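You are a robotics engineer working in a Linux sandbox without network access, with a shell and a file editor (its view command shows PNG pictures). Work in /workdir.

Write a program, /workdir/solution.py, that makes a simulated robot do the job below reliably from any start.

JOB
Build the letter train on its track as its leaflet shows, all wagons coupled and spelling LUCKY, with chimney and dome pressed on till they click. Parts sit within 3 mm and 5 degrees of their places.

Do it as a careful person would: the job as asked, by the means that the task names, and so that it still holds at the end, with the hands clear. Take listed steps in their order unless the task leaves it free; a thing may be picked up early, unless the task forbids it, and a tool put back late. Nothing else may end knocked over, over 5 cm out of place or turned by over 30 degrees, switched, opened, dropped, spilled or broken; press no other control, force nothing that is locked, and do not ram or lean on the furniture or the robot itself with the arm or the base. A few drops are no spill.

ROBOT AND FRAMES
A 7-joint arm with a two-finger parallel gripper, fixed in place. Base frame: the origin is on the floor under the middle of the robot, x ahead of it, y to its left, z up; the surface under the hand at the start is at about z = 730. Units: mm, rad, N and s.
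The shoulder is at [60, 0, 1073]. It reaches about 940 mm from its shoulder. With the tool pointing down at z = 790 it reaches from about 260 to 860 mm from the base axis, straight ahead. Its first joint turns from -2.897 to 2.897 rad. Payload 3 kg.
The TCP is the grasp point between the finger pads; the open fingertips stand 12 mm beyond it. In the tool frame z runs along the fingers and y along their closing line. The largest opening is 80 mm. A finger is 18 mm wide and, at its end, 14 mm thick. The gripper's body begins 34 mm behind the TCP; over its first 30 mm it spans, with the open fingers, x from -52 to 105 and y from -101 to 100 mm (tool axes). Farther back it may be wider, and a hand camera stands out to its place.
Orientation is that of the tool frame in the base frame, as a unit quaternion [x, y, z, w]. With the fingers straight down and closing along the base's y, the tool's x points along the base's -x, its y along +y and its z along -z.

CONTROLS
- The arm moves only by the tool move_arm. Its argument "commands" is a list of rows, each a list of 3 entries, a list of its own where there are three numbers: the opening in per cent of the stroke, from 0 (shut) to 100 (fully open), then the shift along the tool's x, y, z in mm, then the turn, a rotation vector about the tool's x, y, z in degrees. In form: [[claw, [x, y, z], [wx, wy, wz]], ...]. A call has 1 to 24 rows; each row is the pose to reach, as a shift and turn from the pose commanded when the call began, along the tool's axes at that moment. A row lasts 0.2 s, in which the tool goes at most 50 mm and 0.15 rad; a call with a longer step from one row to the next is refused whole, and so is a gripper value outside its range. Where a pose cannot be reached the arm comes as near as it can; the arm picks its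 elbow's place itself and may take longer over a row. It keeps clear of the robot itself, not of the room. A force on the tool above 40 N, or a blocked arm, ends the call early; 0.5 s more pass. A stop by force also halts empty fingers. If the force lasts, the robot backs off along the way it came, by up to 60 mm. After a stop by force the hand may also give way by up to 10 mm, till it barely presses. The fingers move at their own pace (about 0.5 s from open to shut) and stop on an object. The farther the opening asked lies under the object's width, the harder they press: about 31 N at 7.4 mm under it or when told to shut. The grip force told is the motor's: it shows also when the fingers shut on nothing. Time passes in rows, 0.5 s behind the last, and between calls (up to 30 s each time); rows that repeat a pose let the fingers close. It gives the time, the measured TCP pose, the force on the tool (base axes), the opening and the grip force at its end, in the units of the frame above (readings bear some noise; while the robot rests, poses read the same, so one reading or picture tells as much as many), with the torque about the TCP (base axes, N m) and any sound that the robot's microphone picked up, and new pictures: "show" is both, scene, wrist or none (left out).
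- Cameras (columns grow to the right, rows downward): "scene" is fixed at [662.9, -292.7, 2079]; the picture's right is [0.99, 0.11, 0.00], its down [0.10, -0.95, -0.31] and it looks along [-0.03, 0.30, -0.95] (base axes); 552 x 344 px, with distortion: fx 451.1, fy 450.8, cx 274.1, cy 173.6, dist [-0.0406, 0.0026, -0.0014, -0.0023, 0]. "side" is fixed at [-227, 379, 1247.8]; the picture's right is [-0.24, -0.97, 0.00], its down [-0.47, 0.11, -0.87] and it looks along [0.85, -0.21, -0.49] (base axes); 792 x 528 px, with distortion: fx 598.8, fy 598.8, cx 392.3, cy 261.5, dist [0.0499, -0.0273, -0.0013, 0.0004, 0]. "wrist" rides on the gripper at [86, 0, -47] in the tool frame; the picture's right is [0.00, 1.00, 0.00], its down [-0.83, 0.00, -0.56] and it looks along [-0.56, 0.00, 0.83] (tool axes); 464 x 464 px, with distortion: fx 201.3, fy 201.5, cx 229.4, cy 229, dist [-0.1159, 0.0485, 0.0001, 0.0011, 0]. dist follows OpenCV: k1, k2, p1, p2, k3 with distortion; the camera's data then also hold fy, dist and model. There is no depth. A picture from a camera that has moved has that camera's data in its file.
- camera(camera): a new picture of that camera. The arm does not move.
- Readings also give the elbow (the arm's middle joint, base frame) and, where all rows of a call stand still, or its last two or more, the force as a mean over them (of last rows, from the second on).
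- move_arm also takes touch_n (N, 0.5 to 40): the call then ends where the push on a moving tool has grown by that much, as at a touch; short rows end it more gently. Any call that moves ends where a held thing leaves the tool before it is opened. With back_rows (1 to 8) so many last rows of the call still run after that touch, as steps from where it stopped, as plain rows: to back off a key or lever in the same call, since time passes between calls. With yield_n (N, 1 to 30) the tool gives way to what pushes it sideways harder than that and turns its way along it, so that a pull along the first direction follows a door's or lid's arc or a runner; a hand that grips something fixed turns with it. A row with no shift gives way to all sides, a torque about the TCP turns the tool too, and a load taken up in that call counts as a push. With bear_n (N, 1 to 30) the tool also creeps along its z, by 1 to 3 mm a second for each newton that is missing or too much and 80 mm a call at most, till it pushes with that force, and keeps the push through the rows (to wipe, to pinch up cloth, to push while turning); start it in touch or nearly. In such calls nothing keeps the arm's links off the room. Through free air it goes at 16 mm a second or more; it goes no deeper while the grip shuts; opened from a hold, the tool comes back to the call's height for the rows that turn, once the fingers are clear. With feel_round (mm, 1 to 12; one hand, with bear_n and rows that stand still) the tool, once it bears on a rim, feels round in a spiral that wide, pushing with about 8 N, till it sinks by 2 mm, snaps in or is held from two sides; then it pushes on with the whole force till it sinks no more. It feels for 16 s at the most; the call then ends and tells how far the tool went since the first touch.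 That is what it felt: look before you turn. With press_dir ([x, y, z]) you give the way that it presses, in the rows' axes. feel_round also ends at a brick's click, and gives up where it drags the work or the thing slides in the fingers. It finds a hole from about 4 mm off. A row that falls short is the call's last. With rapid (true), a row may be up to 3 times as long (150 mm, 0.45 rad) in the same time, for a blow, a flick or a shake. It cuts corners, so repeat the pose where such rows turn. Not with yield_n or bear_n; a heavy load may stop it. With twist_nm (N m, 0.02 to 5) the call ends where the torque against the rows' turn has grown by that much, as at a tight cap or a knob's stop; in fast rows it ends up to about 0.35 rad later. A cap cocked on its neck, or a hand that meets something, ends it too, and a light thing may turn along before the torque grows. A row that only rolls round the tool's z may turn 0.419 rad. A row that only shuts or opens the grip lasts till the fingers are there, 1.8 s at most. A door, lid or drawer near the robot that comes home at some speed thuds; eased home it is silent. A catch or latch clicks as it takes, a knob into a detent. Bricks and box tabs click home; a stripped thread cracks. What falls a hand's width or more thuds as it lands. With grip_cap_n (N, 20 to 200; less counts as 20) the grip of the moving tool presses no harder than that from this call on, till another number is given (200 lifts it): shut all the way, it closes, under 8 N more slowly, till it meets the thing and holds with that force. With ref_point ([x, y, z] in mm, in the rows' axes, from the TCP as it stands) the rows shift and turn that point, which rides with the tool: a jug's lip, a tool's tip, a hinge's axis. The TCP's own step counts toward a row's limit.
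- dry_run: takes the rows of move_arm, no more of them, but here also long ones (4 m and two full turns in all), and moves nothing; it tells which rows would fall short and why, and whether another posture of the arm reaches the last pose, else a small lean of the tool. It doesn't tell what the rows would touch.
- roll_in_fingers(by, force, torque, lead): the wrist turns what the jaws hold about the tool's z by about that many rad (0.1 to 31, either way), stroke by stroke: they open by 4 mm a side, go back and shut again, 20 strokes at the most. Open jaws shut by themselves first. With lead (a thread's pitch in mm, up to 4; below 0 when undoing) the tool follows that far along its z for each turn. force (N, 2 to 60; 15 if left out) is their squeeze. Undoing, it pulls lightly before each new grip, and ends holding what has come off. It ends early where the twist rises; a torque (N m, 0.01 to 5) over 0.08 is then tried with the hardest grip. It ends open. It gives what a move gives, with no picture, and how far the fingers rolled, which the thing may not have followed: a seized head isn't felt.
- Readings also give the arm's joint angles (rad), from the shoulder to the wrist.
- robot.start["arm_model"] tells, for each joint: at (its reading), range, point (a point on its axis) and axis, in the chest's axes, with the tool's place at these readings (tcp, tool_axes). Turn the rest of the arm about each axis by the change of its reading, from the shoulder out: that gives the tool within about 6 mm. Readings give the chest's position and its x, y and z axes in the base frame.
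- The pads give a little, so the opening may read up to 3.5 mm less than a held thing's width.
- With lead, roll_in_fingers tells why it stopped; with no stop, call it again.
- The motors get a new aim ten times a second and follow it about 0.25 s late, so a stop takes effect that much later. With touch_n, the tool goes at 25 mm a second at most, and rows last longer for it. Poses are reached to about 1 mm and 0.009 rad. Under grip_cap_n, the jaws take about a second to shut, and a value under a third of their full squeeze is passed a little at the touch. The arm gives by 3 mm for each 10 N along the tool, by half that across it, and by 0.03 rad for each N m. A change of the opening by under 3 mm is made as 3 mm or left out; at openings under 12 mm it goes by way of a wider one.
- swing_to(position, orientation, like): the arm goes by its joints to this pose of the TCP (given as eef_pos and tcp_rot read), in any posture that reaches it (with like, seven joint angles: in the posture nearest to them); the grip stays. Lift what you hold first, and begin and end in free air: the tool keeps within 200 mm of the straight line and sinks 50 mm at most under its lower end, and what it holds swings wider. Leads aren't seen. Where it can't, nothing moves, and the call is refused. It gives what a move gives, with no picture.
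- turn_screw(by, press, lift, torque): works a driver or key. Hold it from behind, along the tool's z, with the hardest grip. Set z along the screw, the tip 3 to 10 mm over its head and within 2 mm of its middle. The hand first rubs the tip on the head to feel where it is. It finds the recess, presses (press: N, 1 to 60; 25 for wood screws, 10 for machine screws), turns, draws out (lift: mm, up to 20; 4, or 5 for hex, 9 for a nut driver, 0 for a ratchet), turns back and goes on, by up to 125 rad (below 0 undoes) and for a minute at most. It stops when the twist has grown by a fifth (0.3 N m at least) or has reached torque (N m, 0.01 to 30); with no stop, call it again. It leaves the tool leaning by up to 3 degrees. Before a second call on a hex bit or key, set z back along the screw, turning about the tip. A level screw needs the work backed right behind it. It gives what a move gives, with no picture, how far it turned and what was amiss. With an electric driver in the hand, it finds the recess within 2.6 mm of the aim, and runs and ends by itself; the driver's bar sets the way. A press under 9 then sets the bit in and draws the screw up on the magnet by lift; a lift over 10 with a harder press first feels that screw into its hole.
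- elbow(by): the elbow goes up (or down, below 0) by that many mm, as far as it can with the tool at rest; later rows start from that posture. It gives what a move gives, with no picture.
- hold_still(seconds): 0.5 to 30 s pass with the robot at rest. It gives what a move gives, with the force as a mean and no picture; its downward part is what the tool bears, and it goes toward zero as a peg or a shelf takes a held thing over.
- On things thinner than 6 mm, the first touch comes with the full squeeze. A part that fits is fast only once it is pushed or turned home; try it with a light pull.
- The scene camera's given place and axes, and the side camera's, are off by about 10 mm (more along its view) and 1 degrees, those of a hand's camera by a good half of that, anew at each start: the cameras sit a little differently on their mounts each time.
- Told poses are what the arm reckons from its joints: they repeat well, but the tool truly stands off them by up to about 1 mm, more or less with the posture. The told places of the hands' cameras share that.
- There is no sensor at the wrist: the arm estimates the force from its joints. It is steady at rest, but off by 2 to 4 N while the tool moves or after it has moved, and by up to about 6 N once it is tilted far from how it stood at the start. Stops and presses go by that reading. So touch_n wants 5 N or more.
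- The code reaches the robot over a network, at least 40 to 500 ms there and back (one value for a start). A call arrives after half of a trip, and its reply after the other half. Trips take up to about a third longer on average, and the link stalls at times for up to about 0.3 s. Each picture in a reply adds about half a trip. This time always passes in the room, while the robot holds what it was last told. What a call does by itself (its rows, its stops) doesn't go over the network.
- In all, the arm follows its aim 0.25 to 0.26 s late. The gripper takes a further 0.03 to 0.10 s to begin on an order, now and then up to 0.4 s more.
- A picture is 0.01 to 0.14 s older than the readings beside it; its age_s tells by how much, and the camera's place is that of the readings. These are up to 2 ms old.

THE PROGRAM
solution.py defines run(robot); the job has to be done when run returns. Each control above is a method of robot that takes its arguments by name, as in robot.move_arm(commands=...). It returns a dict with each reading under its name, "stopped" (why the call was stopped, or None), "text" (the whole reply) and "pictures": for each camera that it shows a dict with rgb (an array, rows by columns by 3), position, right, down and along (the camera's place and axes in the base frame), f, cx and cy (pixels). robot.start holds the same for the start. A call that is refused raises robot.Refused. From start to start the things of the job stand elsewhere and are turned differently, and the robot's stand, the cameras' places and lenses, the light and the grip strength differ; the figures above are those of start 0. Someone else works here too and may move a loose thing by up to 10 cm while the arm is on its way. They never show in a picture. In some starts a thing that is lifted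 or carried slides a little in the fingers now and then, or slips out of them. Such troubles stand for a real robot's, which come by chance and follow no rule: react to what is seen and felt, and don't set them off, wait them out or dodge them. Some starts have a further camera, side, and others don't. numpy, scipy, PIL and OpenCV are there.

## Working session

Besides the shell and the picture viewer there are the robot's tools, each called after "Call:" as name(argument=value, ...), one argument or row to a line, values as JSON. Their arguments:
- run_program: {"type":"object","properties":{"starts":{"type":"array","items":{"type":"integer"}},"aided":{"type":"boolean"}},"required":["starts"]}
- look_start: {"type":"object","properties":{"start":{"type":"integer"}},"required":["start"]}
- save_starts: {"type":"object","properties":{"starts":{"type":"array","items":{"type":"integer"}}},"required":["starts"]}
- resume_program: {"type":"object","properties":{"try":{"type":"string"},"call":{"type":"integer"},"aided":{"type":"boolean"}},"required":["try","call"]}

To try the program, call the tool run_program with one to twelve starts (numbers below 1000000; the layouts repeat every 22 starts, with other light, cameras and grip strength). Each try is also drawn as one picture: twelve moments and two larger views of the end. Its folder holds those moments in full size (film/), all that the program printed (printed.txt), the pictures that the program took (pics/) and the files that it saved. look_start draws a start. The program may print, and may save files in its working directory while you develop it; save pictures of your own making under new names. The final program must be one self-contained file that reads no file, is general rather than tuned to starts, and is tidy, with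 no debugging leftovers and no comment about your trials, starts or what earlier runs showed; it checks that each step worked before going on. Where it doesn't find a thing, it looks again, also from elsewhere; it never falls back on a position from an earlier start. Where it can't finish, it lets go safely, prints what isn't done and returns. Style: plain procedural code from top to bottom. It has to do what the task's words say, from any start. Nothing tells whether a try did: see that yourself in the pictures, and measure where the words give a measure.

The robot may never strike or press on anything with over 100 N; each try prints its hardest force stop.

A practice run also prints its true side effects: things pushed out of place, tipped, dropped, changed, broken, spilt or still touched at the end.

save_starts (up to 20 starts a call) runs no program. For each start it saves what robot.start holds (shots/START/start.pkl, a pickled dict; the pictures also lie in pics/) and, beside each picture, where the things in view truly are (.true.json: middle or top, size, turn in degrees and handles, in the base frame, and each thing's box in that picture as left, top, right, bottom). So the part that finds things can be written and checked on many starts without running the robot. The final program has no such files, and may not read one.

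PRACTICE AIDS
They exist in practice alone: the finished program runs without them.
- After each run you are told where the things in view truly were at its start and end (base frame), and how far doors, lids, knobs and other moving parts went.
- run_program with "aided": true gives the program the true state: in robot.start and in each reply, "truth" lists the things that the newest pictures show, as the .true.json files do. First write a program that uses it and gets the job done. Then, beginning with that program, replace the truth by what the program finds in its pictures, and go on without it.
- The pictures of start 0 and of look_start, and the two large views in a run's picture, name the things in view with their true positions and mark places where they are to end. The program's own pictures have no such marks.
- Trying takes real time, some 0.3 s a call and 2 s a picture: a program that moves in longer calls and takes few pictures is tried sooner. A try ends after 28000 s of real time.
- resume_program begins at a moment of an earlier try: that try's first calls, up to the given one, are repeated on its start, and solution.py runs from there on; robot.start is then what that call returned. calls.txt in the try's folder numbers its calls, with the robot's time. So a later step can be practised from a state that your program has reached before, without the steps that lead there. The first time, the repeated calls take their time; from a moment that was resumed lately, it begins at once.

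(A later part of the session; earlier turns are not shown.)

```bash
cd /workdir && cat src/g_work.py src/h_track.py src/i_job.py
```

```text
# ---------------------------------------------------------------- picking and placing

def standoff(model, grip):
    """How far the tool must draw back from a grip till the fingertips are clear of the part."""
    return 24 - apply(inverse(grip), model.corners)[:, 2].min()


def see_in_hand(cell, view):
    """Finds how the held part sits between the fingers; False if the picture doesn't show it there.

    One picture tells little along its line of sight, so the part is taken to be as gripped unless it has clearly slid.
    """
    part, lever = cell.held, adjoint(cell.gripped)
    firm, loose = (lever.T @ stiffness(*errors) @ lever for errors in (((.8, .8, .8), (1, 1.5, 1)), ((4, .8, 4), (3, 12, 3))))
    sight = unit(part.model.middle - apply(inverse(cell.gripped) @ cell.lens, np.zeros(3)))
    depth = np.r_[sight, np.cross(part.model.middle, sight)] / .08
    part.pose = cell.tool @ cell.gripped
    fits = [refit(cell, part, [view], firm + np.outer(depth, depth)), refit(cell, part, [view], loose, (10, 8, 6, 4, 3, 2, 2))]
    if None in fits or max(fit.edges for fit in fits) < .55:
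        model, others = part.model, placed(cell, part)
        evidence = gather_evidence([view], model, others)
        x, z, pitch = grid(np.arange(-12, 13, 3), np.arange(-6, 19, 3), np.arange(-60, 61, 10)).T
        poses = cell.tool @ frame(np.c_[x, 0 * x, z], turn(Y, pitch)) @ cell.gripped
        for pose in distinct(model, poses[np.argsort(-rate(model, poses, evidence))[:100]], 6):
            fits.append(judge(model, refine(model, pose, [view], others, loose), [view], others, evidence))
    fit = max(filter(None, fits), key=lambda fit: fit.merit + 20 * fit.edges * (fit is fits[0]), default=None)
    if is_sound(fit):
        cell.in_hand = inverse(cell.tool) @ fit.pose
        cell.gripped = cell.gripped if fit is fits[0] else cell.in_hand
    part.pose = cell.tool @ cell.in_hand
    return is_sound(fit)


def pick(cell, part, plan):
    """Grips a part as planned and lifts it a little. False if that didn't work."""
    grip, tool = plan.grip.poses[0], plan.pick.tools
    back = frame(-Z * standoff(part.model, grip))
    if not travel(cell, tool @ back, plan.pick.joints):
        cell.shunned.append(tool)
        return False
    before = part.pose
    if not update(cell, part, [take_view(cell)], stiffness(1, 1)) or gap(before, part.pose)[0] > 5:
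        return False
    tool = part.pose @ inverse(before) @ tool
    cell.opening = float(plan.pick.openings)
    settle(cell, tool @ back, -back[:3, 3], .5, -tool[:3, 2])
    arrived = glide(cell, tool, 4, touch_n=8)
    if arrived:
        set_opening(cell, 0)
    if not arrived or abs(cell.width - plan.grip.widths[0]) > (2.5 if plan.pick.twists else 5):
        cell.shunned.append(tool)
        set_opening(cell, float(plan.pick.openings))
        glide(cell, tool @ back, 10)
        return False
    cell.in_hand = inverse(cell.tool) @ tool @ inverse(grip)
    cell.in_hand[1, 3] = inverse(grip)[1, 3]
    cell.held, cell.gripped, part.seated = part, cell.in_hand, False
    glide(cell, shifted(cell.tool, Z * 25), 5)
    return cell.held is part


def let_go(cell, opening):
    """Opens the fingers and draws them back from the part."""
    back = standoff(cell.held.model, inverse(cell.in_hand))
    cell.held = None
    set_opening(cell, float(opening))
    glide(cell, cell.tool @ frame(-Z * back), 8)


def aim_at(place):
    """The pose that a part is to take; a wagon's ring has to meet the pin of the vehicle ahead."""
    pose, ahead = place.base.pose @ place.offset, getattr(place.asked, "ahead", None)
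    if ahead is None:
        return pose
    pin = apply(inverse(pose) @ ahead.pose, (ahead.model.high[0] - 4.8, 0, 0))
    miss = (pin + 37 * X) * (1, 1, 0)
    return pose @ frame(miss - np.clip(miss, (-.5, -.2, 0), (.5, .2, 0)))


def lower_onto(cell, place):
    """Carries the held part over its place, lines it up by sight and lowers it. True once it is down.

    Where it lands on a rim, it is raised and tried a little to one side.
    """
    part, ahead = cell.held, getattr(place.asked, "ahead", None)
    if not travel(cell, shifted(aim_at(place) @ inverse(cell.in_hand), Z * (place.entry + 14)), place.joints):
        return False
    across = unit(cell.tool[:3, 1] * (1, 1, 0))
    for along, aside in ((0, 0), (0, 0), (1.4, 0), (-1.4, 0), (0, 1.2), (0, -1.2), (2.8, 0), (-2.8, 0)):
        view, before = take_view(cell), cell.in_hand
        if not see_in_hand(cell, view) or gap(before, cell.in_hand)[0] > 4 or gap(before, cell.in_hand)[1] > 8:
            return False
        for guide in filter(None, (place.base, ahead)):
            fit = refit(cell, guide, [view], hold_of(guide))
            guide.pose = fit.pose if is_sound(fit) else guide.pose
            cell.upset |= is_belied(fit) and guide.model.paint != BOARD
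        if cell.upset:
            return False
        goal = aim_at(place)
        tool = shifted(goal, along * np.cross(Z, across) + aside * across) @ inverse(cell.in_hand)
        settle(cell, shifted(tool, Z * (place.entry + 3)), cell.in_hand[:3, 3], .3)
        glide(cell, shifted(tool, Z * -.6), 1.5, touch_n=7)
        if cell.held is not part:
            return False
        if part.pose[2, 3] - goal[2, 3] < (2 if place.entry else 4):
            return True
        glide(cell, shifted(tool, Z * (place.entry + 10)), 5)
        if cell.held is not part:
            return False
    return False


def draw_up(cell, part, place):
    """Moves a wagon that has just been coupled, and with it those ahead, to its own place along the track."""
    along = place.base.pose[:3, 0]
    for _ in range(4):
        miss = (place.base.pose @ place.offset - part.pose)[:3, 3] @ along
        if abs(miss) > .9 and cell.held:
            glide(cell, shifted(cell.tool, np.clip(miss, -1.5, 1.5) * along + .3 * Z), 1, touch_n=7)


def set_down_anywhere(cell):
    """Lowers the held part onto the nearest roomy spot of a board or the table, just as it is held, and lets go."""
    part = cell.held
    spots = np.vstack([apply(board.pose, grid(np.arange(-110, 111, 20), (-45, -15, 15), [BOARD_TOP]))
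                       for board in placed(cell) if board.model.paint == BOARD]
                      + [apply(cell.bench, grid(np.arange(-400, 401, 25), (-360, -335), [0]))])
    crowding = sum(map_heights(cell, part.model.radius + margin)[map_cells(spots)] - spots[:, 2] for margin in (6, 16, 30))
    tools = shifted(cell.tool, spots - middle_of(part))
    tools[:, 2, 3] += 20 - headroom(map_heights(cell, 5), tools, carried_points(cell))
    joints, strain = solve_joints(cell.arm, tools)
    costs = strain + crowding / 5 + (TABLE + BOARD_TOP - spots[:, 2]) / 10 + length(spots - middle_of(part)) / 200
    if np.isfinite(costs.min()):
        travel(cell, tools[costs.argmin()], joints[costs.argmin()])
    if cell.held:
        room = headroom(map_heights(cell, 2), cell.tool[None], carried_points(cell))[0]
        glide(cell, shifted(cell.tool, -Z * max(room + 1, 0)), 2, touch_n=6)
    if cell.held:
        let_go(cell, min(cell.width + 14, 80))


def move_part(cell, part, plan, maps):
    """Carries out a plan's first move. Gives the place at which the part was set down, or None."""
    if not pick(cell, part, plan):
        return None
    grip = plan.grip
    for _ in range(3):
        if cell.held is None or not see_in_hand(cell, take_view(cell)):
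            break
        distance, angle = gap(inverse(cell.in_hand), grip.poses[0])
        if distance > 2 or angle > 5:
            grip = some(grip, [0])
            grip.poses, grip.widths = inverse(cell.in_hand)[None], np.array([cell.width])
            grip.openings = np.minimum(grip.openings + max(cell.width - plan.grip.widths[0], 0), 80)
        place = choose_place(cell, part, plan, grip, maps)
        if place is None or cell.upset:
            break
        if lower_onto(cell, place):
            if getattr(place.asked, "ahead", None):
                draw_up(cell, part, place)
            if cell.held:
                let_go(cell, grip.openings[0])
            return place.asked
    if cell.held:
        set_down_anywhere(cell)


def put_aside(cell, part, keep_off=None):
    """Puts a part out of the way, on one of the boards."""
    for _ in range(3):
        if (part.pose is not None or look_for(cell, part)) and examine(cell, part):
            maps = map_room(cell, [part])
            plan = plan_move(cell, part, None, maps, keep_off)
            if plan and move_part(cell, part, plan, maps):
                examine(cell, part, True)
                return


def press_home(cell, part, seat):
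    """Presses a part down its peg with the shut fingertips, till it clicks or the push is as hard as it may be."""
    bearing, lean, spin = grid(np.arange(0, 360, 30), (0, 12, 24, 36), np.arange(0, 360, 30)).T
    rotations = turn(Z, bearing) @ turn(Y, 180 - lean) @ turn(Z, spin)
    top = apply(seat.base.pose @ seat.offset, part.model.high * Z)
    tips = grid((-1, 1), (-1, 1), [1]) * (9, 14, 12)
    sunk = (rotations @ tips.T)[:, 2].min(1) - 12 * rotations[:, 2, 2]
    tools = frame(top - rotations[:, :, 2] * 12 - Z * sunk[:, None] * .6, rotations)
    joints, strain = solve_joints(cell.arm, tools)
    costs = strain + lean / 8 + .1 * length(joints - cell.joints)
    costs[hand_room(cell, map_heights(cell, 4, [part]), tools, 0 * lean) < 4] = np.inf
    best = costs.argmin()
    if not np.isfinite(costs[best]) or not travel(cell, shifted(tools[best], Z * 25), joints[best]):
        return
    tool = tools[best]
    set_opening(cell, 0)
    settle(cell, shifted(tool, Z * 8), Z * 12, .5)
    idle = np.array(cell.reply["contact_force"])
    glide(cell, shifted(tool, Z * -6), 2, touch_n=5)
    for _ in range(20):
        push = cell.reply["contact_force"] - idle
        if cell.clicked or cell.reply["stopped"] and push[2] > 20 or push[2] > 35 or cell.tool[2, 3] < tool[2, 3] - 6:
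            break
        glide(cell, shifted(cell.tool, push * (.25, .25, 0) - 2.5 * Z), 4)
    for _ in range(2):
        glide(cell, shifted(tool, Z * 25), 8)


# ---------------------------------------------------------------- moving the track

# Faces to push on: the middle of the top edge, the way of the push, the height of the floor, the opening.
TRACK_FACES = (((-235.3, 0, 44.9), -X, DECK + 8, 28), ((271.8, 0, DECK), -X, 4, 56), ((0, 45, DECK), -Y, 4, 80),
               ((257, 0, 32.7), X, DECK, 28), ((-271.8, 0, DECK), X, 4, 56), ((0, -45, DECK), Y, 4, 80))


def find_track(cell, track):
    """Finds the track anew, about where it is thought to be. False if the pictures don't bear it out."""
    set_opening(cell, 80)
    views = [view for x in (-220, 220) for view in inspect(cell, apply(track.pose, (x, 0, DECK)), 190, 2)]
    riders = [(part, inverse(track.pose) @ part.pose) for part in parts_of(cell) if part.seated]
    others = [thing for thing in placed(cell, track) if not thing.seated]
    guesses = level_poses(levelled(track.pose), np.arange(-120, 121, 15), np.arange(-60, 61, 15), np.arange(-12, 13, 4))
    poses = track.pose, find_flat(track.model, views, guesses, others)[0]
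    fits = []
    for pose in poses:
        pose = refine(track.model, pose, views, others, LEVEL, (10, 8, 6, 4, 3, 2, 2))
        fits.append((edge_support(track.model, pose, views, others), pose))
    (_, share), pose = max(fits, key=lambda fit: fit[0])
    if share > .3:
        track.pose = pose
        for part, offset in riders:
            part.pose = pose @ offset
    return share > .3


def push_track(cell, track, shift):
    """Pushes the track along one of its own axes with the sides of the fingertips, and finds it again."""
    way, stroke = unit(shift), track.pose[:3, :3] @ shift
    riders = [track] + [part for part in parts_of(cell) if part.seated]
    everything, fixed = map_heights(cell, 3), map_heights(cell, 5, riders)
    leans, spins = grid(np.arange(-45, 46, 7.5), (0, 180)).T
    rotations = turn(np.cross(Z, way), leans) @ np.c_[way, np.cross(way, Z), -Z] @ turn(Z, spins)
    options = []
    for edge, face_way, floor, opening in TRACK_FACES:
        for lean, rotation in zip(leans, rotations) if face_way @ way > .9 else ():
            finger = cell.hand.finger * (1, 0, 1) @ rotation.T
            height = floor + 2.5 - finger[:, 2].min()
            lead = (finger[finger[:, 2] + height < edge[2] + 3] @ way).max()
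            start = track.pose @ frame(np.array(edge) * (1, 1, 0) + Z * height - way * (lead + 6), rotation)
            tools = shifted(start, np.linspace(0, 1, 6)[:, None] * (stroke + 6 * unit(stroke)))
            joints, strain = solve_joints(cell.arm, tools)
            points = hand_points(cell, opening)
            if min(*headroom(everything, tools[:1], points), *headroom(fixed, tools, points)) > 1.5:
                options.append((strain.max() + abs(lean) / 15 + (lean > 0), tools[0], tools[-1], joints[0], opening))
    cost, start, end, joints, opening = min(options, key=lambda option: option[0], default=[np.inf] * 5)
    if not np.isfinite(cost) or not travel(cell, shifted(start, Z * 30), joints):
        return False
    set_opening(cell, opening)
    settle(cell, shifted(start, Z * 18), 0 * Z, .7)
    if glide(cell, start, 3, touch_n=7):
        glide(cell, shifted(start, 10 * unit(stroke)), 1)
        glide(cell, end, 3, touch_n=16)
        moved = unit(stroke) * max((cell.tool - start)[:3, 3] @ unit(stroke) - 7, 0)
        for thing in riders:
            thing.pose = shifted(thing.pose, moved)
        glide(cell, shifted(cell.tool, -7 * unit(stroke)), 3)
    glide(cell, shifted(cell.tool, Z * 40), 8)
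    return find_track(cell, track)


def needed_shift(cell, track):
    """The least shift of the track, in its own frame, that brings the whole train well within the arm's reach."""
    shifts = grid(np.arange(-240, 241, 10), np.arange(-40, 41, 5), [0])
    poses = track.pose @ frame(shifts)
    ends = apply(poses, [(-200, 0, 0), (212, 0, 0)])
    beyond = np.maximum(length((ends - cell.arm.shoulder)[..., :2]) - 800, 0)
    costs = beyond.sum(1) + np.abs(shifts) @ (.1, .6, 0) + 25 * (shifts != 0).sum(1)
    furniture = map_heights(cell, 10, [track] + parts_of(cell))
    costs[(headroom(furniture, poses, track.model.probes.points) < -5) & shifts.any(1)] = np.inf
    return shifts[costs.argmin()]


def in_the_way(cell, track, shift):
    """The loose parts that the track would meet."""
    low, high = track.model.low + np.minimum(shift, 0) - 10, track.model.high + np.maximum(shift, 0) + 10
    loose = [part for part in parts_of(cell) if part.pose is not None and not part.seated]
    outlines = [apply(inverse(track.pose) @ part.pose, part.model.probes.points) for part in loose]
    return [part for part, points in zip(loose, outlines) if ((points > low) & (points < high))[:, :2].all(1).any()]


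def move_track(cell, track, goal, within):
    """Pushes the track till its middle is about at goal, after clearing its way. False if it isn't there."""
    for _ in range(4):
        miss = apply(inverse(track.pose), goal) * (1, 1, 0)
        if length(miss) < within:
            return True
        shift = miss * (np.abs(miss) == np.abs(miss).max())
        for part in in_the_way(cell, track, shift):
            put_aside(cell, part)
        push_track(cell, track, shift)
    return False


# ---------------------------------------------------------------- the job

def misfit(part, seat):
    """How far a part is from its seat, in mm and degrees."""
    relative = inverse(seat.base.pose @ seat.offset) @ part.pose
    distance, angle = gap(relative @ part.model.twins, np.eye(4))
    return distance.min(), np.degrees(np.arccos(min(relative[2, 2], 1))) / 3 if part.model.round else angle.min()


def take_easiest(cell, wagon, seat):
    """The wagons are alike: lets this one stand for the loose one that is easiest to bring to the seat."""
    def cost(other):
        pick, onward = direct_costs(cell, other, seat, map_room(cell, [other]))
        return min((pick.costs + other.model.grips.costs + onward).min(), 30 - 10 * np.isfinite(pick.costs).any())

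    loose = [other for other in named(cell, "wagon") if other.pose is not None and not other.seated]
    easiest = min(loose, key=cost, default=wagon)
    (wagon.pose, wagon.last_seen), (easiest.pose, easiest.last_seen) = (easiest.pose, easiest.last_seen), (wagon.pose, wagon.last_seen)


def fit_part(cell, part, seat):
    """Brings a part to its seat and makes sure that it sits. False if many tries fail, or what it sits on has moved."""
    target, place, presses, stuck = Bag(**vars(seat)), None, 0, 0
    target.offset = seat.offset @ frame(Z * 3.5 * part.model.round)
    cell.upset, cell.clicked = False, part.latched
    if part.name == "wagon" and (part.pose is None or misfit(part, seat)[0] > 20):
        take_easiest(cell, part, seat)
    for _ in range(14):
        if cell.upset or stuck == 3 or part.pose is None and not look_for(cell, part):
            break
        views = examine(cell, part, place is target)
        if not views:
            continue
        if misfit(part, seat)[0] < 20:
            update(cell, seat.base, views, hold_of(seat.base))
        distance, angle = misfit(part, seat)
        part.latched = part.model.round and cell.clicked and distance < 5.5
        if distance < 2.2 and angle < 3.5 and part.latched == part.model.round:
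            part.seated = True
            break
        if part.model.round and distance < 5.5 and angle < 4 and presses < 3:
            press_home(cell, part, seat)
            presses += 1
        elif not part.latched:
            maps = map_room(cell, [part])
            plan = plan_move(cell, part, target, maps)
            if plan:
                cell.clicked, presses = False, 0
                place = move_part(cell, part, plan, maps)
            else:
                stuck += 1
                for other in blockers(cell, part, target):
                    put_aside(cell, other, middle_of(part))
    return part.seated


def review(cell, track, steps):
    """Looks the train over. What no longer sits is marked, and what rests on it or hangs behind it is taken off."""
    def sits(part, seat):
        return part.pose is not None and misfit(part, seat)[0] < 2.7 and misfit(part, seat)[1] < 4.5

    find_track(cell, track)
    views = [view for x in (-180, -40, 80, 190) for view in inspect(cell, apply(track.pose, (x, 0, 60)), 180, 2)]
    resting = []
    for part, seat in steps:
        if part.seated and not all(other.seated for other in (seat.base, seat.ahead) if other and other is not track):
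            part.seated = False
            resting.append(part)
        elif part.seated and not (update(cell, part, views) and sits(part, seat)):
            part.seated = any(part.pose is not None and examine(cell, part) and sits(part, seat) for _ in range(2))
    if any(part.latched for part in resting):
        return False
    for part in reversed(resting):
        put_aside(cell, part)
    return True


def build(cell, steps):
    """Goes through the steps, with the track drawn within reach for as long as it takes."""
    track = named(cell, "track")[0]
    home, shift = track.pose[:3, 3], needed_shift(cell, track)
    work = apply(track.pose, shift)
    for _ in range(4):
        if shift.any() and not all(part.seated for part, _ in steps):
            move_track(cell, track, work, 15)
        if all(part.seated or fit_part(cell, part, seat) for part, seat in steps) and shift.any():
            move_track(cell, track, home, 15)
        if not review(cell, track, steps) or all(part.seated for part, _ in steps):
            break
    if shift.any() and not move_track(cell, track, home, 35):
        print("Not done: the track is not back in its place.")


def list_steps(cell):
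    """The parts in the leaflet's order, each with its seat: what it sits on, where, and how far it is lowered in."""
    def one(name):
        return named(cell, name)[0]

    def seat(base, x, z, entry, ahead=None):
        return Bag(base=base, offset=frame((x, 0, z)), entry=entry, ahead=ahead)

    track, chassis, boiler = one("track"), one("chassis"), one("boiler")
    wagons = sorted(named(cell, "wagon"),
                    key=lambda wagon: 999 if wagon.pose is None else apply(inverse(track.pose), middle_of(wagon))[0])
    steps = [(chassis, seat(track, -180.7, 17.9, 4))]
    steps += [(wagon, seat(track, -83.7 + 74 * number, 17.9, 8, ahead))
              for number, (ahead, wagon) in enumerate(zip([chassis] + wagons, wagons))]
    steps += [(boiler, seat(chassis, -20, 27.7, 10)), (one("cab"), seat(chassis, 31, 27.7, 10)),
              (one("roof"), seat(one("cab"), 0, 51.7, 8)),
              (one("chimney"), seat(boiler, -18.2, 37.5, 5)), (one("dome"), seat(boiler, 10.7, 37.5, 5))]
    return steps + [(one(name), seat(wagon, 0, 27.7, 10)) for name, wagon in zip("LUCKY", wagons)]


def set_up(robot):
    models = make_models()
    names = ["track", "engine board", "letter board", "leaflet", "chassis", "cab", "L", "boiler", "K",
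             *["wagon"] * 5, "Y", "C", "dome", "U", "roof", "chimney"]
    things = [Bag(name=name, model=models[name], pose=None, last_seen=None, seated=False, latched=False, doubtful=False)
              for name in names]
    cell = Bag(robot=robot, arm=make_arm(robot.start), hand=make_hand(), models=models, things=things, table=TABLE,
               held=None, in_hand=None, gripped=None, opening=80, shunned=[], upset=False, clicked=False,
               mount=np.eye(4), white=np.zeros(2))
    note(cell, robot.start)
    cell.lens = inverse(cell.tool) @ make_view(robot.start["pictures"]["wrist"]).told
    return cell


def run(robot):
    cell = set_up(robot)
    try:
        if survey(cell):
            build(cell, list_steps(cell))
        else:
            print("The track, the boards or the leaflet could not be found.")
    except robot.Refused as refusal:
        print("The robot refused a move:", refusal)
        if cell.held:
            set_down_anywhere(cell)
    glide(cell, shifted(cell.tool, Z * max(TABLE + 230 - cell.tool[2, 3], 1)))
    undone = [part.name for part in parts_of(cell) if not part.seated]
    print("Not done: " + ", ".join(undone) if undone else "The train is built.")
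```

```bash
cd /workdir && cat dev/z_dev.py; cat dev/sm.sh dev/lg.sh; cat dev/ed.py; ls dev runs | head -120
```

```text
# ================================================================ development logging
import time as _time, pickle as _pickle, traceback as _tb
_LOG = open('log.txt', 'w', buffering=1); _D = Bag(depth=0, pics=0, calls=0, cell=None, shots=[], t0=_time.time())
np.set_printoptions(suppress=True, linewidth=200, precision=2)
def _log(*a): print('  ' * _D.depth + ' '.join(str(x) for x in a), file=_LOG)
def _fit(f): return 'None' if f is None else f'm{f.merit:.0f} p{f.paint:.2f} s{f.shown:.2f} e{f.edges:.2f}'
def _d(a, b):
    u = untwist(inverse(a) @ b); return f'{u[:3].round(2)} {np.degrees(u[3:]).round(1)}'
class _Robot:
    def __init__(s, r): s.r = r; s.start = r.start; s.Refused = r.Refused
    def __getattr__(s, name):
        def call(**k):
            _D.calls += 1; r = getattr(s.r, name)(**k)
            if name == 'camera': _D.pics += 1; return r
            extra = [l for l in r['text'].split('\n') if l and not l.startswith(('t:','eef_pos','tcp_rot','contact_force','ft_torque','width','finger_force','joint','elbow','chest','mean force','stopped'))]
            f = np.array(r['contact_force'])
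            if r['stopped'] or extra or 'touch_n' in k or name != 'move_arm' or length(f) > 6:
                _log(f"#{_D.calls} t{r['t']:.0f} {name} z{r['eef_pos'][2]} F{f} w{r['width']}", (r['stopped'] or '')[:60], ' | '.join(extra)[:200])
            return r
        return call
def _save(cell):
    _pickle.dump(dict(things=[(t.name, t.pose) for t in cell.things], mount=cell.mount, white=cell.white, bench=cell.bench, lens=cell.lens), open('cell.pkl', 'wb'))
def _wrap(name, before=None, after=None, indent=True):
    f = globals()[name]
    def g(*a, **k):
        memo = before(*a, **k) if before else None
        _D.depth += indent
        try: r = f(*a, **k)
        finally: _D.depth -= indent
        if after: after(r, memo, *a, **k)
        return r
    globals()[name] = g
def _shot(r, m, cell):
    _D.shots.append(dict(n=_D.pics, call=_D.calls, told=r.told, width=r.width, mount=cell.mount, tool=cell.tool, held=cell.held and cell.held.name,
        things=[(getattr(t, 'name', None), t.pose) for t in cell.things]))
_wrap('take_view', None, _shot, 0)
_wrap('refit', lambda c, t, *a: t.pose, lambda r, m, c, t, v, *a: None if _D.quiet else _log('refit', t.name, f'pic{_D.pics}x{len(v)}', _fit(r), '' if r is None else _d(m, r.pose)), 0)
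_D.quiet = False
_wrap('take_stock', lambda *a: setattr(_D, 'quiet', True), lambda *a: setattr(_D, 'quiet', False), 0)
_wrap('lose', lambda t: _log('LOSE', t.name), None, 0)
_wrap('search', None, lambda r, m, c, t, *a: _log('search', t.name, _fit(r), '' if r is None else (apply(r.pose, t.model.middle).round(), r.pose[2, :3].round(2))), 0)
_wrap('examine', lambda c, p, *a: _log('examine', p.name, f'#{_D.calls}') or p.pose, lambda r, m, c, p, *a: _log(' ->', bool(r), *((middle_of(p).round(1), 'up', p.pose[2, :3].round(2), _d(m, p.pose)) if r else ())))
_lean = lambda t: int(np.degrees(np.arccos(np.clip(-t[2, 2], -1, 1))))
_wrap('plan_move', lambda *a: _time.time(), lambda r, m, c, p, *a: _log('plan', p.name, None if r is None else f'cost {r.cost:.1f} y{r.grip.poses[0,:3,1].round()} z{r.grip.poses[0,:3,2].round(2)} at{r.grip.poses[0,:3,3].round(1)} w{r.grip.widths[0]:.1f} o{r.pick.openings:.0f} tw{r.pick.twists:.0f} lean {_lean(r.pick.tools)} q{r.pick.joints} places {len(r.places)}', f'{_time.time()-m:.1f}s'), 0)
_wrap('choose_place', None, lambda r, m, c, p, plan, g, *a: _log('place', None if r is None else f'{r.base.name} {r.offset[:3,3].round()} up{r.offset[2,:3].round(1)} lean {_lean(r.base.pose@r.offset@g.poses[0])} q{r.joints}'), 0)
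_wrap('pick', lambda c, p, *a: _log('pick', f'#{_D.calls}'), lambda r, m, c, p, plan: _log(' ->', r, 'width', c.width, 'for', plan.grip.widths[0].round(1)))
_wrap('see_in_hand', lambda c, v: c.in_hand, lambda r, m, c, v: _log('in hand', r, _d(inverse(m), inverse(c.in_hand))))
_wrap('lower_onto', lambda c, p: _log('lower', f'#{_D.calls}'), lambda r, m, c, p: _log(' ->', r, _d(aim_at(p), c.held.pose) if c.held else 'empty'))
_wrap('settle', lambda *a: _D.calls, lambda r, m, c, g, p, w, *a: _log(f'settle {_D.calls-m}', (apply(c.tool, p) - apply(g, p)).round(2), gap(c.tool, g)[1].round(2)), 0)
_wrap('travel', None, lambda r, m, c, g, q: None if r and np.abs(c.joints - q).max() < .8 else _log('travel', r, np.round(gap(c.tool, g), 1), 'q', q, 'now', c.joints), 0)
_wrap('fit_part', lambda c, p, s: _log(f"== {p.name} #{_D.calls} t{c.reply['t']:.0f} real {_time.time()-_D.t0:.0f}"), lambda r, m, c, p, s: _log('== done ' + _d(s.base.pose @ s.offset, p.pose) if r else '== FAILED'))
_wrap('survey', None, lambda r, m, c: (_log('mount', _d(np.eye(4), c.mount), 'white', c.white, [(t.name, _d(c.bench, t.pose)) for t in c.things[:4] if t.pose is not None]), r and _save(c)))
for _n in ('press_home', 'set_down_anywhere', 'look_for', 'let_go', 'put_aside', 'review', 'move_track', 'push_track', 'find_track', 'draw_up'):
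    _wrap(_n, (lambda n: lambda *a: _log(n, f'#{_D.calls}'))(_n), lambda r, *a: r is not None and _log(' ->', r))
_wrap('blockers', None, lambda r, *a: _log('blockers', [t.name for t in r]), 0)
_wrap('needed_shift', None, lambda r, *a: _log('needed shift', r), 0)
_wrap('find_track', lambda c, t: t.pose, lambda r, m, c, t: _log('track moved', _d(m, t.pose), 'at', _d(c.bench, t.pose)), 0)
_wrap('push_track', lambda c, t, s: _log('shift', s), None, 0)
_wrap('review', None, lambda r, m, c, t, steps: (_log('REVIEW', ' | '.join(f'{p.name} {p.seated} ' + ('' if p.pose is None or s.base.pose is None else str(untwist(inverse(s.base.pose @ s.offset) @ p.pose)[:3].round(1))) for p, s in steps))), 0)
_wrap('set_up', None, lambda r, *a: setattr(_D, 'cell', r), 0)
_run = run
def run(robot):
    try: _run(_Robot(robot))
    except Exception:
        _log(_tb.format_exc()); print(_tb.format_exc()[-400:])
    _pickle.dump(_D.shots, open('shots.pkl', 'wb'))
    _log(f"END t{_D.cell.reply['t']:.0f} real {_time.time()-_D.t0:.0f} cpu {_time.process_time():.0f} rss {__import__('resource').getrusage(0).ru_maxrss>>10}")

def _restore(robot, folder, call):
    st = _pickle.load(open(folder + '/cell.pkl', 'rb')); sh = [x for x in _pickle.load(open(folder + '/shots.pkl', 'rb')) if x['call'] <= call + 1][-1]
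    if 'wrist' not in robot.start['pictures']: robot.start['pictures'] = robot.camera(camera='wrist')['pictures']
    cell = set_up(robot); cell.mount, cell.white, cell.bench = sh['mount'], st['white'], st['bench']; cell.opening = 80
    for t, (n, p) in zip(cell.things, sh['things']): t.pose = p
    return cell
#!/bin/bash
# summary of runs: per step, number of picks, lowering pecks, losses, final misfit
for d in /workdir/runs/$1*; do python - "$d" <<'P'
import sys,re
d=sys.argv[1];t=open(d+'/log.txt').read()
out=[]
for blk in re.split(r'\n(?=== \w+ #)',t)[1:]:
    name=blk.split()[1];picks=len(re.findall(r'^ *pick #',blk,re.M));lose=re.findall(r'LOSE (\w+)',blk);sd=blk.count('set_down_anywhere')
    pecks=sum(len(re.findall(r'settle',b.split(' ->')[0]))-1 for b in blk.split('lower #')[1:] if 'settle' in b.split(' ->')[0])
    m=re.search(r'== done \[(.*?)\]',blk);e=[float(x) for x in m.group(1).split()] if m else None
    s=name+('' if picks==1 else f' {picks}picks')+(f' {pecks}pecks' if pecks else '')+(f' {sd}setdown' if sd else '')+(f' lost:{",".join(lose)}' if lose else '')
    s+=' FAIL' if e is None else (f' x{e[0]:.1f}' if name in('chassis','wagon') else '')+(f' !{e}' if max(map(abs,e[1:]))>1.3 else '')
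    out.append(s)
print(d.split('/')[-1],'|',' | '.join(out),'|',t.strip().split('\n')[-1],'EXC' if 'Traceback' in t else '')
P
done
#!/bin/bash
# lg.sh RUN 'from-pattern' NLINES [exclude-regex]
sed -n "/$2/,\$p" /workdir/runs/$1/log.txt | grep -v "w[0-9.]*  joints allow a turn about the tool's z of$" | sed "s/ | joints allow.*//; s/ joints allow.*//; s/stopped in row \([0-9]*\): the force on the tool changed.*/TOUCH/" | grep -v "${4:-zzzz}" | cut -c1-140 | head -$3
def sub(p,a,b,n=1):
    p='/workdir/'+p;s=open(p).read();assert a in s,(p,a);open(p,'w').write(s.replace(a,b) if n==0 else s.replace(a,b,n))
def cut(p,a,b,new):
    p='/workdir/'+p;s=open(p).read();i=s.index(a);j=s.index(b,i) if b else len(s);open(p,'w').write(s[:i]+new+s[j:])
dev:
R1.pkl
R2.pkl
R3.pkl
base.py
c1.py
cells
common.py
d1.py
d2.py
d3.py
d4.py
d5.py
d6.py
d7.py
d8.py
d9.py
dimfit.py
ed.py
explore2.py
explore_views.py
geo.py
lg.sh
m1.py
m2.py
mont.py
p1.py
p2.py
p3.py
p4.py
p5.py
pmodels.py
pv.py
q1.py
q2.py
q3.py
q4.py
q5.py
q6.py
q7.py
q8.py
rv.py
siftcal.py
sm.sh
sol_014.py
sol_022.py
x1.py
z_dev.py

runs:
003_start8
004_start0
005_start0
006_start10
006_start13
006_start18
006_start20
006_start21
006_start5
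007_start0
007_start8
008_start1
008_start10
008_start13
008_start18
008_start2
008_start20
008_start21
008_start3
008_start5
008_start6
008_start7
008_start9
009_start0
009_start1
010_start1
011_start1
012_start0
013_start0
014_start0
014_start14
014_start15
014_start4
014_start6
014_start9
015_start0
015_start11
015_start12
015_start16
015_start17
015_start19
015_start8
016_start16
016_start17
017_start17
018_start17
020_start61
021_start17
022_start24
022_start27
022_start30
022_start33
022_start35
022_start40
022_start42
022_start43
```

```bash
cd /workdir && dev/sm.sh 022 2>&1 | grep -A40 'start33' | head -60
```

```text
022_start33 | chassis x-0.6 | wagon 1pecks x-0.7 | wagon x-0.9 | wagon x-0.1 | wagon 2pecks x-0.1 | wagon 2picks lost:wagon FAIL | wagon 0picks FAIL | wagon 0picks FAIL | wagon 0picks FAIL | END t973 real 1245 cpu 186 rss 364 
022_start35 | chassis x0.5 | wagon x-0.3 | wagon x-0.1 | wagon x-0.7 | wagon x-1.9 | wagon 2picks x-0.1 | boiler | cab | roof | chimney | dome | L 3picks 1setdown lost:L | U | C | K | Y | END t1601 real 1918 cpu 182 rss 366 
022_start40 | chassis x0.3 | wagon x-0.1 | wagon x0.1 | wagon x-0.9 | wagon x-0.7 | wagon x0.4 | boiler 2picks | cab | roof | chimney | dome 3picks | L | U | C | K | Y lost:chassis | END t1406 real 1773 cpu 196 rss 361 
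022_start42 | chassis x1.3 | wagon x1.0 | wagon x0.0 | wagon x0.7 | wagon x0.8 | wagon x0.4 | boiler | cab | roof | chimney | dome 3picks | L | U | C | K | Y 2picks 1pecks | END t1380 real 1775 cpu 192 rss 360 
022_start43 | chassis lost:chassis x0.4 | wagon 1pecks x-0.8 | wagon 1pecks x-0.6 | wagon 1pecks x-0.2 | wagon x-0.3 | wagon x-0.4 | boiler 2picks 1setdown | cab | roof | chimney | dome 2picks | L | U | C | K 2picks | Y | END t1393 real 1733 cpu 187 rss 362 
```

```bash
cd /workdir && grep -n '^== ' runs/022_start33/log.txt | head -30; sed -n '1,/^== chassis/p' runs/022_start33/log.txt | grep -v 'refit\|search' | cut -c1-200 | head -70
```

```text
35:== chassis #53 t150 real 398
62:== done [-0.6   0.81 -0.23] [ 0.2 -0.1  0.1]
63:== wagon #89 t222 real 465
99:== done [-0.71  0.37  0.05] [ 0.1 -0.1  0.4]
100:== wagon #127 t295 real 544
129:== done [-0.89  0.66  0.06] [ 0.1 -0.   0.1]
130:== wagon #160 t356 real 603
159:== done [-0.15  0.76  0.01] [-0.1 -0.1  0. ]
160:== wagon #188 t413 real 661
204:== done [-0.08  0.8   0.09] [ 0.  -0.1  0.2]
205:== wagon #235 t498 real 760
269:== FAILED
283:== wagon #341 t732 real 998
304:== FAILED
318:== wagon #383 t811 real 1081
337:== FAILED
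351:== wagon #425 t889 real 1161
370:== FAILED
  #2 t11 swing_to z1047.5 F[-0.4 -0.6  1.1] w79.9  
  #3 t13 swing_to z989.9 F[ 0.4  0.2 -1.9] w79.9  
mount [  4.98   3.07 -10.87] [ 0.2  0.5 -0.3] white [-0.05 -0.07] [('track', '[ 7.32 -6.45 -0.24] [ 0.1 -0.   0.2]'), ('engine board', '[-214.93 -165.31   -1.33] [ 0.1 -0.  -2.1]'), ('letter board', '
needed shift [-190.    0.    0.]
move_track #34
  shift [-190.    0.    0.]
  push_track #34
    settle 1 [ 0.02 -0.31 -0.54] 0.17
    #38 t114 move_arm z774.4 F[1.  0.1 1.6] w28.1  
    #39 t117 move_arm z773.8 F[ 4.2 -3.9  2.1] w28.1  
    #40 t122 move_arm z773.5 F[ 4.2 -2.5 -0.4] w28.1  
    #41 t128 move_arm z773.6 F[ 4.6 -2.7 -1.3] w28.1  
    #42 t131 move_arm z773.9 F[ 2.9 -4.  -1.2] w28.1  
    find_track #44
     -> True
    track moved [-1.75 -0.55  0.06] [-0.1  0.  -0. ] at [-183.37   -7.52   -0.28] [-0.  -0.   0.1]
   -> True
 -> True
== chassis #53 t150 real 398
```

```bash
cd /workdir && python dev/rv.py 11:all; grep -A22 -m1 '^11\b\|start 11\|== 11' /tmp/tr.txt | head -30
```

```text
(no output)
```

```bash
cd /workdir && sed -n '205,400p' runs/022_start33/log.txt | grep -v "joints allow a turn about the tool's z of$" | cut -c1-190 | head -130
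```

```text
== wagon #235 t498 real 760
  examine wagon #235
    refit wagon pic70x3 m431 p0.94 s0.77 e0.76 [ 0.25 -0.08  0.34] [-0.  -0.2 -0.1]
   -> True [948.9 121.3 751.2] up [ 0.5  -0.04  0.86] [ 0.25 -0.08  0.34] [-0.  -0.2 -0.1]
  plan wagon None 1.0s
  plan wagon cost 25.8 y[0. 1. 0.] z[-0.87  0.   -0.5 ] at[32.8  0.  19. ] w45.2 o80 tw-45 lean 29 q[ 0.12  1.4   0.01  0.74  0.22  0.51 -3.46] places 217 2.5s
  place engine board [-109.  -60.   17.] up[-0.  0.  1.] lean 59 q[ 1.29  1.22 -0.01  1.   -0.49  1.85 -0.46]
  blockers ['C']
  put_aside #243
    examine C #243
      refit C pic73x3 m310 p0.99 s0.68 e0.80 [0.04 0.06 0.2 ] [ 0.1 -0.1  0. ]
     -> True [849.4 134.8 768.2] up [0. 0. 1.] [0.04 0.06 0.2 ] [ 0.1 -0.1  0. ]
    plan C cost 11.9 y[1. 0. 0.] z[ 0.    0.87 -0.5 ] at[-13.5 -13.7  31.5] w11.0 o25 tw0 lean 60 q[0.06 1.01 0.08 1.41 1.87 0.57 0.77] places 292 5.6s
    pick #250
      refit C pic74x1 m331 p1.00 s0.80 e0.83 [ 0.03 -0.02 -0.13] [ 0.4  0.1 -0. ]
      settle 1 [ 0.07 -0.39  0.17] 0.35
      #256 t566 move_arm z778.6 F[-1.4  0.7  0.9] w24.5  
     -> True width 10.4 for 11.0
      refit C pic75x1 m176 p1.00 s0.40 e0.86 [-0.53 -0.07  0.01] [-0.5  0.7 -1. ]
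      refit C pic75x1 m179 p1.00 s0.39 e0.88 [-0.68 -0.13  0.45] [-0.5  0.9 -0.9]
    in hand True [-0.46  0.34 -0.22] [ 0.5  0.5 -1.1]
    place engine board [ 95. -65.  26.] up[ 0. -1. -0.] lean 32 q[ 0.51  0.66  0.02  1.98  0.76  0.83 -2.45]
    lower #259
        refit C pic76x1 m133 p0.98 s0.24 e0.81 [-0.47  0.05 -0.04] [ 0.4  0.9 -0.7]
        refit C pic76x1 m135 p0.98 s0.24 e0.82 [-0.45  0.08 -0.36] [ 0.3  0.9 -0.7]
      in hand True [ 0.39 -0.23  0.27] [-0.3 -0.8 -0. ]
      refit engine board pic76x1 m780 p0.68 s0.13 e0.82 [-0.28 -0.36  0.53] [-0.1 -0.  -0.1]
      settle 2 [ 0.27 -0.05  0.15] 0.12
      #265 t584 move_arm z767.9 F[-0.7  1.   2.6] w10.4  
     -> True [-0.   -0.28  0.  ] [ 0.  -0.   0.2]
    let_go #265
    examine C #267
      refit C pic79x3 m438 p1.00 s1.16 e0.82 [-0.44  0.24  0.73] [ 0.3 -0.1 -0.2]
     -> True [492.7 334.4 754.6] up [-0.   -1.   -0.04] [-0.44  0.24  0.73] [ 0.3 -0.1 -0.2]
  examine wagon #274
    refit wagon pic82x3 m450 p0.97 s0.78 e0.81 [ 0.06 -0.16 -0.24] [-0.   0.1 -0. ]
   -> True [948.7 121.3 751. ] up [ 0.5  -0.04  0.86] [ 0.06 -0.16 -0.24] [-0.   0.1 -0. ]
  plan wagon cost 25.9 y[0. 1. 0.] z[-0.87  0.   -0.5 ] at[32.8  0.  19. ] w45.2 o80 tw-45 lean 29 q[ 0.12  1.39  0.01  0.74  0.22  0.51 -3.46] places 217 2.2s
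  pick #281
    refit wagon pic83x1 m571 p0.95 s0.98 e0.92 [-0.3  -0.21 -0.34] [-0.   0.3  0. ]
    settle 3 [ 0.29 -0.11  0.43] 0.27
    #287 t632 move_arm z771.8 F[ 0.4  1.3 -0.9] w79.9  
   -> False width 79.9 for 45.2
  examine wagon #290
    refit wagon pic86x3 m-417 p-0.98 s0.89 e0.06 [ 0.36  0.33 -0.2 ] [ 0.4 -1.  -0.8]
    LOSE wagon
   -> False
  look_for #299
    search wagon m598 p0.97 s0.90 e0.92 (array([1033.,  101.,  743.]), array([-0.  , -0.01,  1.  ]))
   -> True
  examine wagon #305
    travel True [0.6 0.5] q [ 0.15  1.23 -0.04  0.81 -0.78  0.4   1.04] now [ 0.44  1.31 -0.6   0.87  0.14  0.31  0.63]
    refit wagon pic92x3 m655 p0.98 s0.96 e0.93 [0.24 0.08 0.54] [-0.  -0.   0.2]
   -> True [1032.9  101.   743.6] up [-0.   -0.01  1.  ] [0.24 0.08 0.54] [-0.  -0.   0.2]
  plan wagon None 1.6s
  plan wagon None 1.6s
  blockers []
  examine wagon #311
    travel True [1.  0.3] q [ 0.15  1.23 -0.04  0.81 -0.78  0.4   1.03] now [ 0.44  1.31 -0.6   0.85  0.12  0.32  0.64]
    refit wagon pic95x3 m646 p0.98 s0.96 e0.92 [-0.03 -0.05  0.06] [ 0.1  0.  -0. ]
   -> True [1032.9  101.   743.6] up [-0.   -0.01  1.  ] [-0.03 -0.05  0.06] [ 0.1  0.  -0. ]
  plan wagon None 1.6s
  plan wagon None 1.7s
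  blockers []
== FAILED
review #317
  find_track #317
   -> True
  track moved [-0.31 -0.07  0.28] [-0.2  0.  -0. ] at [-183.43   -7.57   -0.31] [-0.  -0.   0.1]
  refit chassis pic107x8 m694 p0.85 s0.84 e0.85 [ 0.03 -0.16 -0.21] [-0.3  0.4  0.1]
  refit wagon pic107x8 m435 p0.87 s0.70 e0.83 [ 1.11 -0.08 -0.34] [ 0.1 -0.4  0.1]
  refit wagon pic107x8 m451 p0.86 s0.73 e0.84 [ 2.14 -0.14 -0.17] [-0.3  0.2 -1.1]
  refit wagon pic107x8 m487 p0.87 s0.78 e0.87 [ 1.73  0.01 -0.25] [ 0.3  0.  -0.9]
  refit wagon pic107x8 m513 p0.87 s0.82 e0.87 [ 0.42  0.06 -0.37] [ 0.2 -0.   0.2]
 -> True
REVIEW chassis True [-0.8  0.3  0.1] | wagon True [-0.2  0.3 -0.1] | wagon True [ 0.8  0.3 -0. ] | wagon True [ 1.1  0.5 -0.3] | wagon True [ 0.3  0.9 -0.3] | wagon False [425.5 -33.2 -18.3]
move_track #341
 -> True
== wagon #341 t732 real 998
  examine wagon #341
    travel True [0.9 0.3] q [ 0.15  1.23 -0.04  0.81 -0.78  0.4   1.03] now [ 0.43  1.3  -0.59  0.87  0.1   0.31  0.66]
    refit wagon pic110x3 m649 p0.98 s0.96 e0.92 [ 0.02 -0.08 -0.14] [-0.1  0.  -0. ]
   -> True [1033.   101.   743.5] up [-0.   -0.01  1.  ] [ 0.03 -0.08 -0.15] [-0.  0. -0.]
  plan wagon None 1.6s
  plan wagon None 1.6s
  blockers []
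  examine wagon #347
    travel True [0.9 0.1] q [ 0.15  1.23 -0.04  0.81 -0.78  0.4   1.03] now [ 0.41  1.3  -0.55  0.86  0.03  0.31  0.68]
    refit wagon pic113x3 m658 p0.98 s0.96 e0.94 [0.06 0.12 0.18] [ 0.  -0.   0.1]
   -> True [1032.9  101.1  743.6] up [-0.   -0.01  1.  ] [0.06 0.13 0.18] [ 0.1 -0.1  0.1]
  plan wagon None 2.7s
  plan wagon None 2.5s
  blockers []
  examine wagon #353
    refit wagon pic116x3 m654 p0.98 s0.96 e0.93 [-0.16 -0.09 -0.01] [-0.1  0.1 -0.1]
   -> True [1032.9  100.9  743.6] up [-0.   -0.01  1.  ] [-0.17 -0.09 -0.01] [-0.1  0.1 -0.1]
  plan wagon None 1.6s
  plan wagon None 1.7s
  blockers []
== FAILED
review #359
  find_track #359
   -> True
  track moved [-0.   0.1 -0. ] [-0. -0.  0.] at [-183.43   -7.47   -0.32] [-0.1 -0.   0.1]
  refit chassis pic128x8 m673 p0.86 s0.84 e0.82 [ 0.17 -0.21 -0.31] [-0.6 -0.5 -0.2]
  refit wagon pic128x8 m450 p0.87 s0.72 e0.84 [-0.    0.04 -0.11] [0.2 0.1 0.1]
  refit wagon pic128x8 m451 p0.86 s0.74 e0.83 [ 0.18 -0.01 -0.14] [ 0.1 -0.1 -0.1]
  refit wagon pic128x8 m483 p0.86 s0.78 e0.87 [ 0.13 -0.05 -0.05] [-0. -0.  0.]
  refit wagon pic128x8 m511 p0.87 s0.81 e0.87 [-0.02 -0.12  0.02] [-0.1  0.1 -0. ]
 -> True
REVIEW chassis True [-0.6  0.1 -0.2] | wagon True [-0.2  0.4 -0.2] | wagon True [ 0.9  0.3 -0.2] | wagon True [ 1.3  0.5 -0.4] | wagon True [ 0.3  0.7 -0.3] | wagon False [425.5 -33.4 -18.4]
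move_track #383
 -> True
== wagon #383 t811 real 1081
  examine wagon #383
    refit wagon pic131x3 m653 p0.98 s0.96 e0.93 [ 0.17 -0.02 -0.08] [-0.1 -0.1  0. ]
   -> True [1033.   101.   743.6] up [-0.   -0.01  1.  ] [ 0.17 -0.02 -0.08] [-0.1 -0.1  0. ]
  plan wagon None 1.8s
  plan wagon None 1.5s
  blockers []
  examine wagon #389
    refit wagon pic134x3 m646 p0.97 s0.96 e0.92 [ 0.03 -0.03  0.05] [0.1 0.1 0. ]
   -> True [1033.1  101.   743.6] up [-0.   -0.01  1.  ] [ 0.03 -0.03  0.05] [0.1 0.1 0. ]
  plan wagon None 1.9s
  plan wagon None 2.8s
  blockers []
  examine wagon #395
    refit wagon pic137x3 m658 p0.98 s0.96 e0.94 [-0.12 -0.04 -0.02] [ 0.   0.  -0.1]
   -> True [1033.1  100.9  743.6] up [-0.   -0.01  1.  ] [-0.12 -0.04 -0.02] [ 0.   0.  -0.1]
  plan wagon None 1.5s
```

View /tmp/v.png

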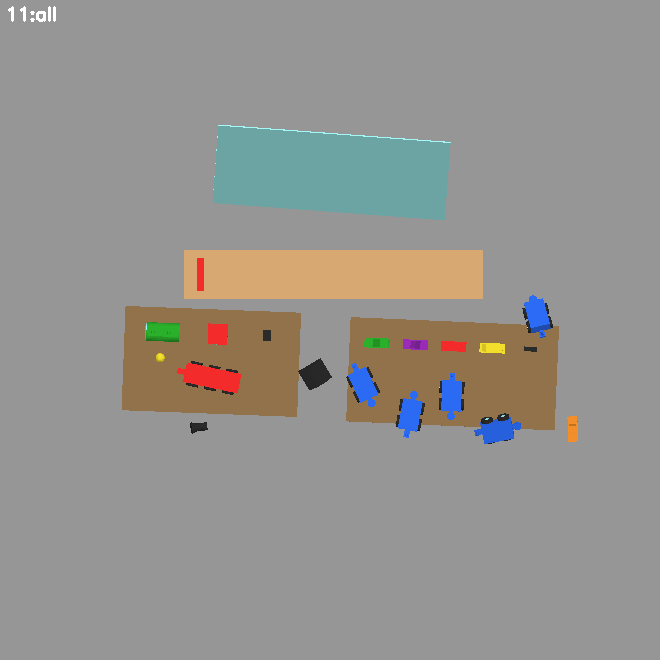

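```bash
cd /workdir && sed -n '283,293p' runs/022_start33/calls.txt | cut -c1-300; python dev/pv.py runs/022_start33 80 81 82 83 84 85 -o
```

```text
283 624.6 s camera
284 626.3 s move_arm
285 627.9 s move_arm
286 629.5 s move_arm
287 631.7 s move_arm
288 633.4 s move_arm
289 634.6 s move_arm
290 636.0 s move_arm
291 641.5 s move_arm
292 642.6 s move_arm
293 642.7 s camera
```

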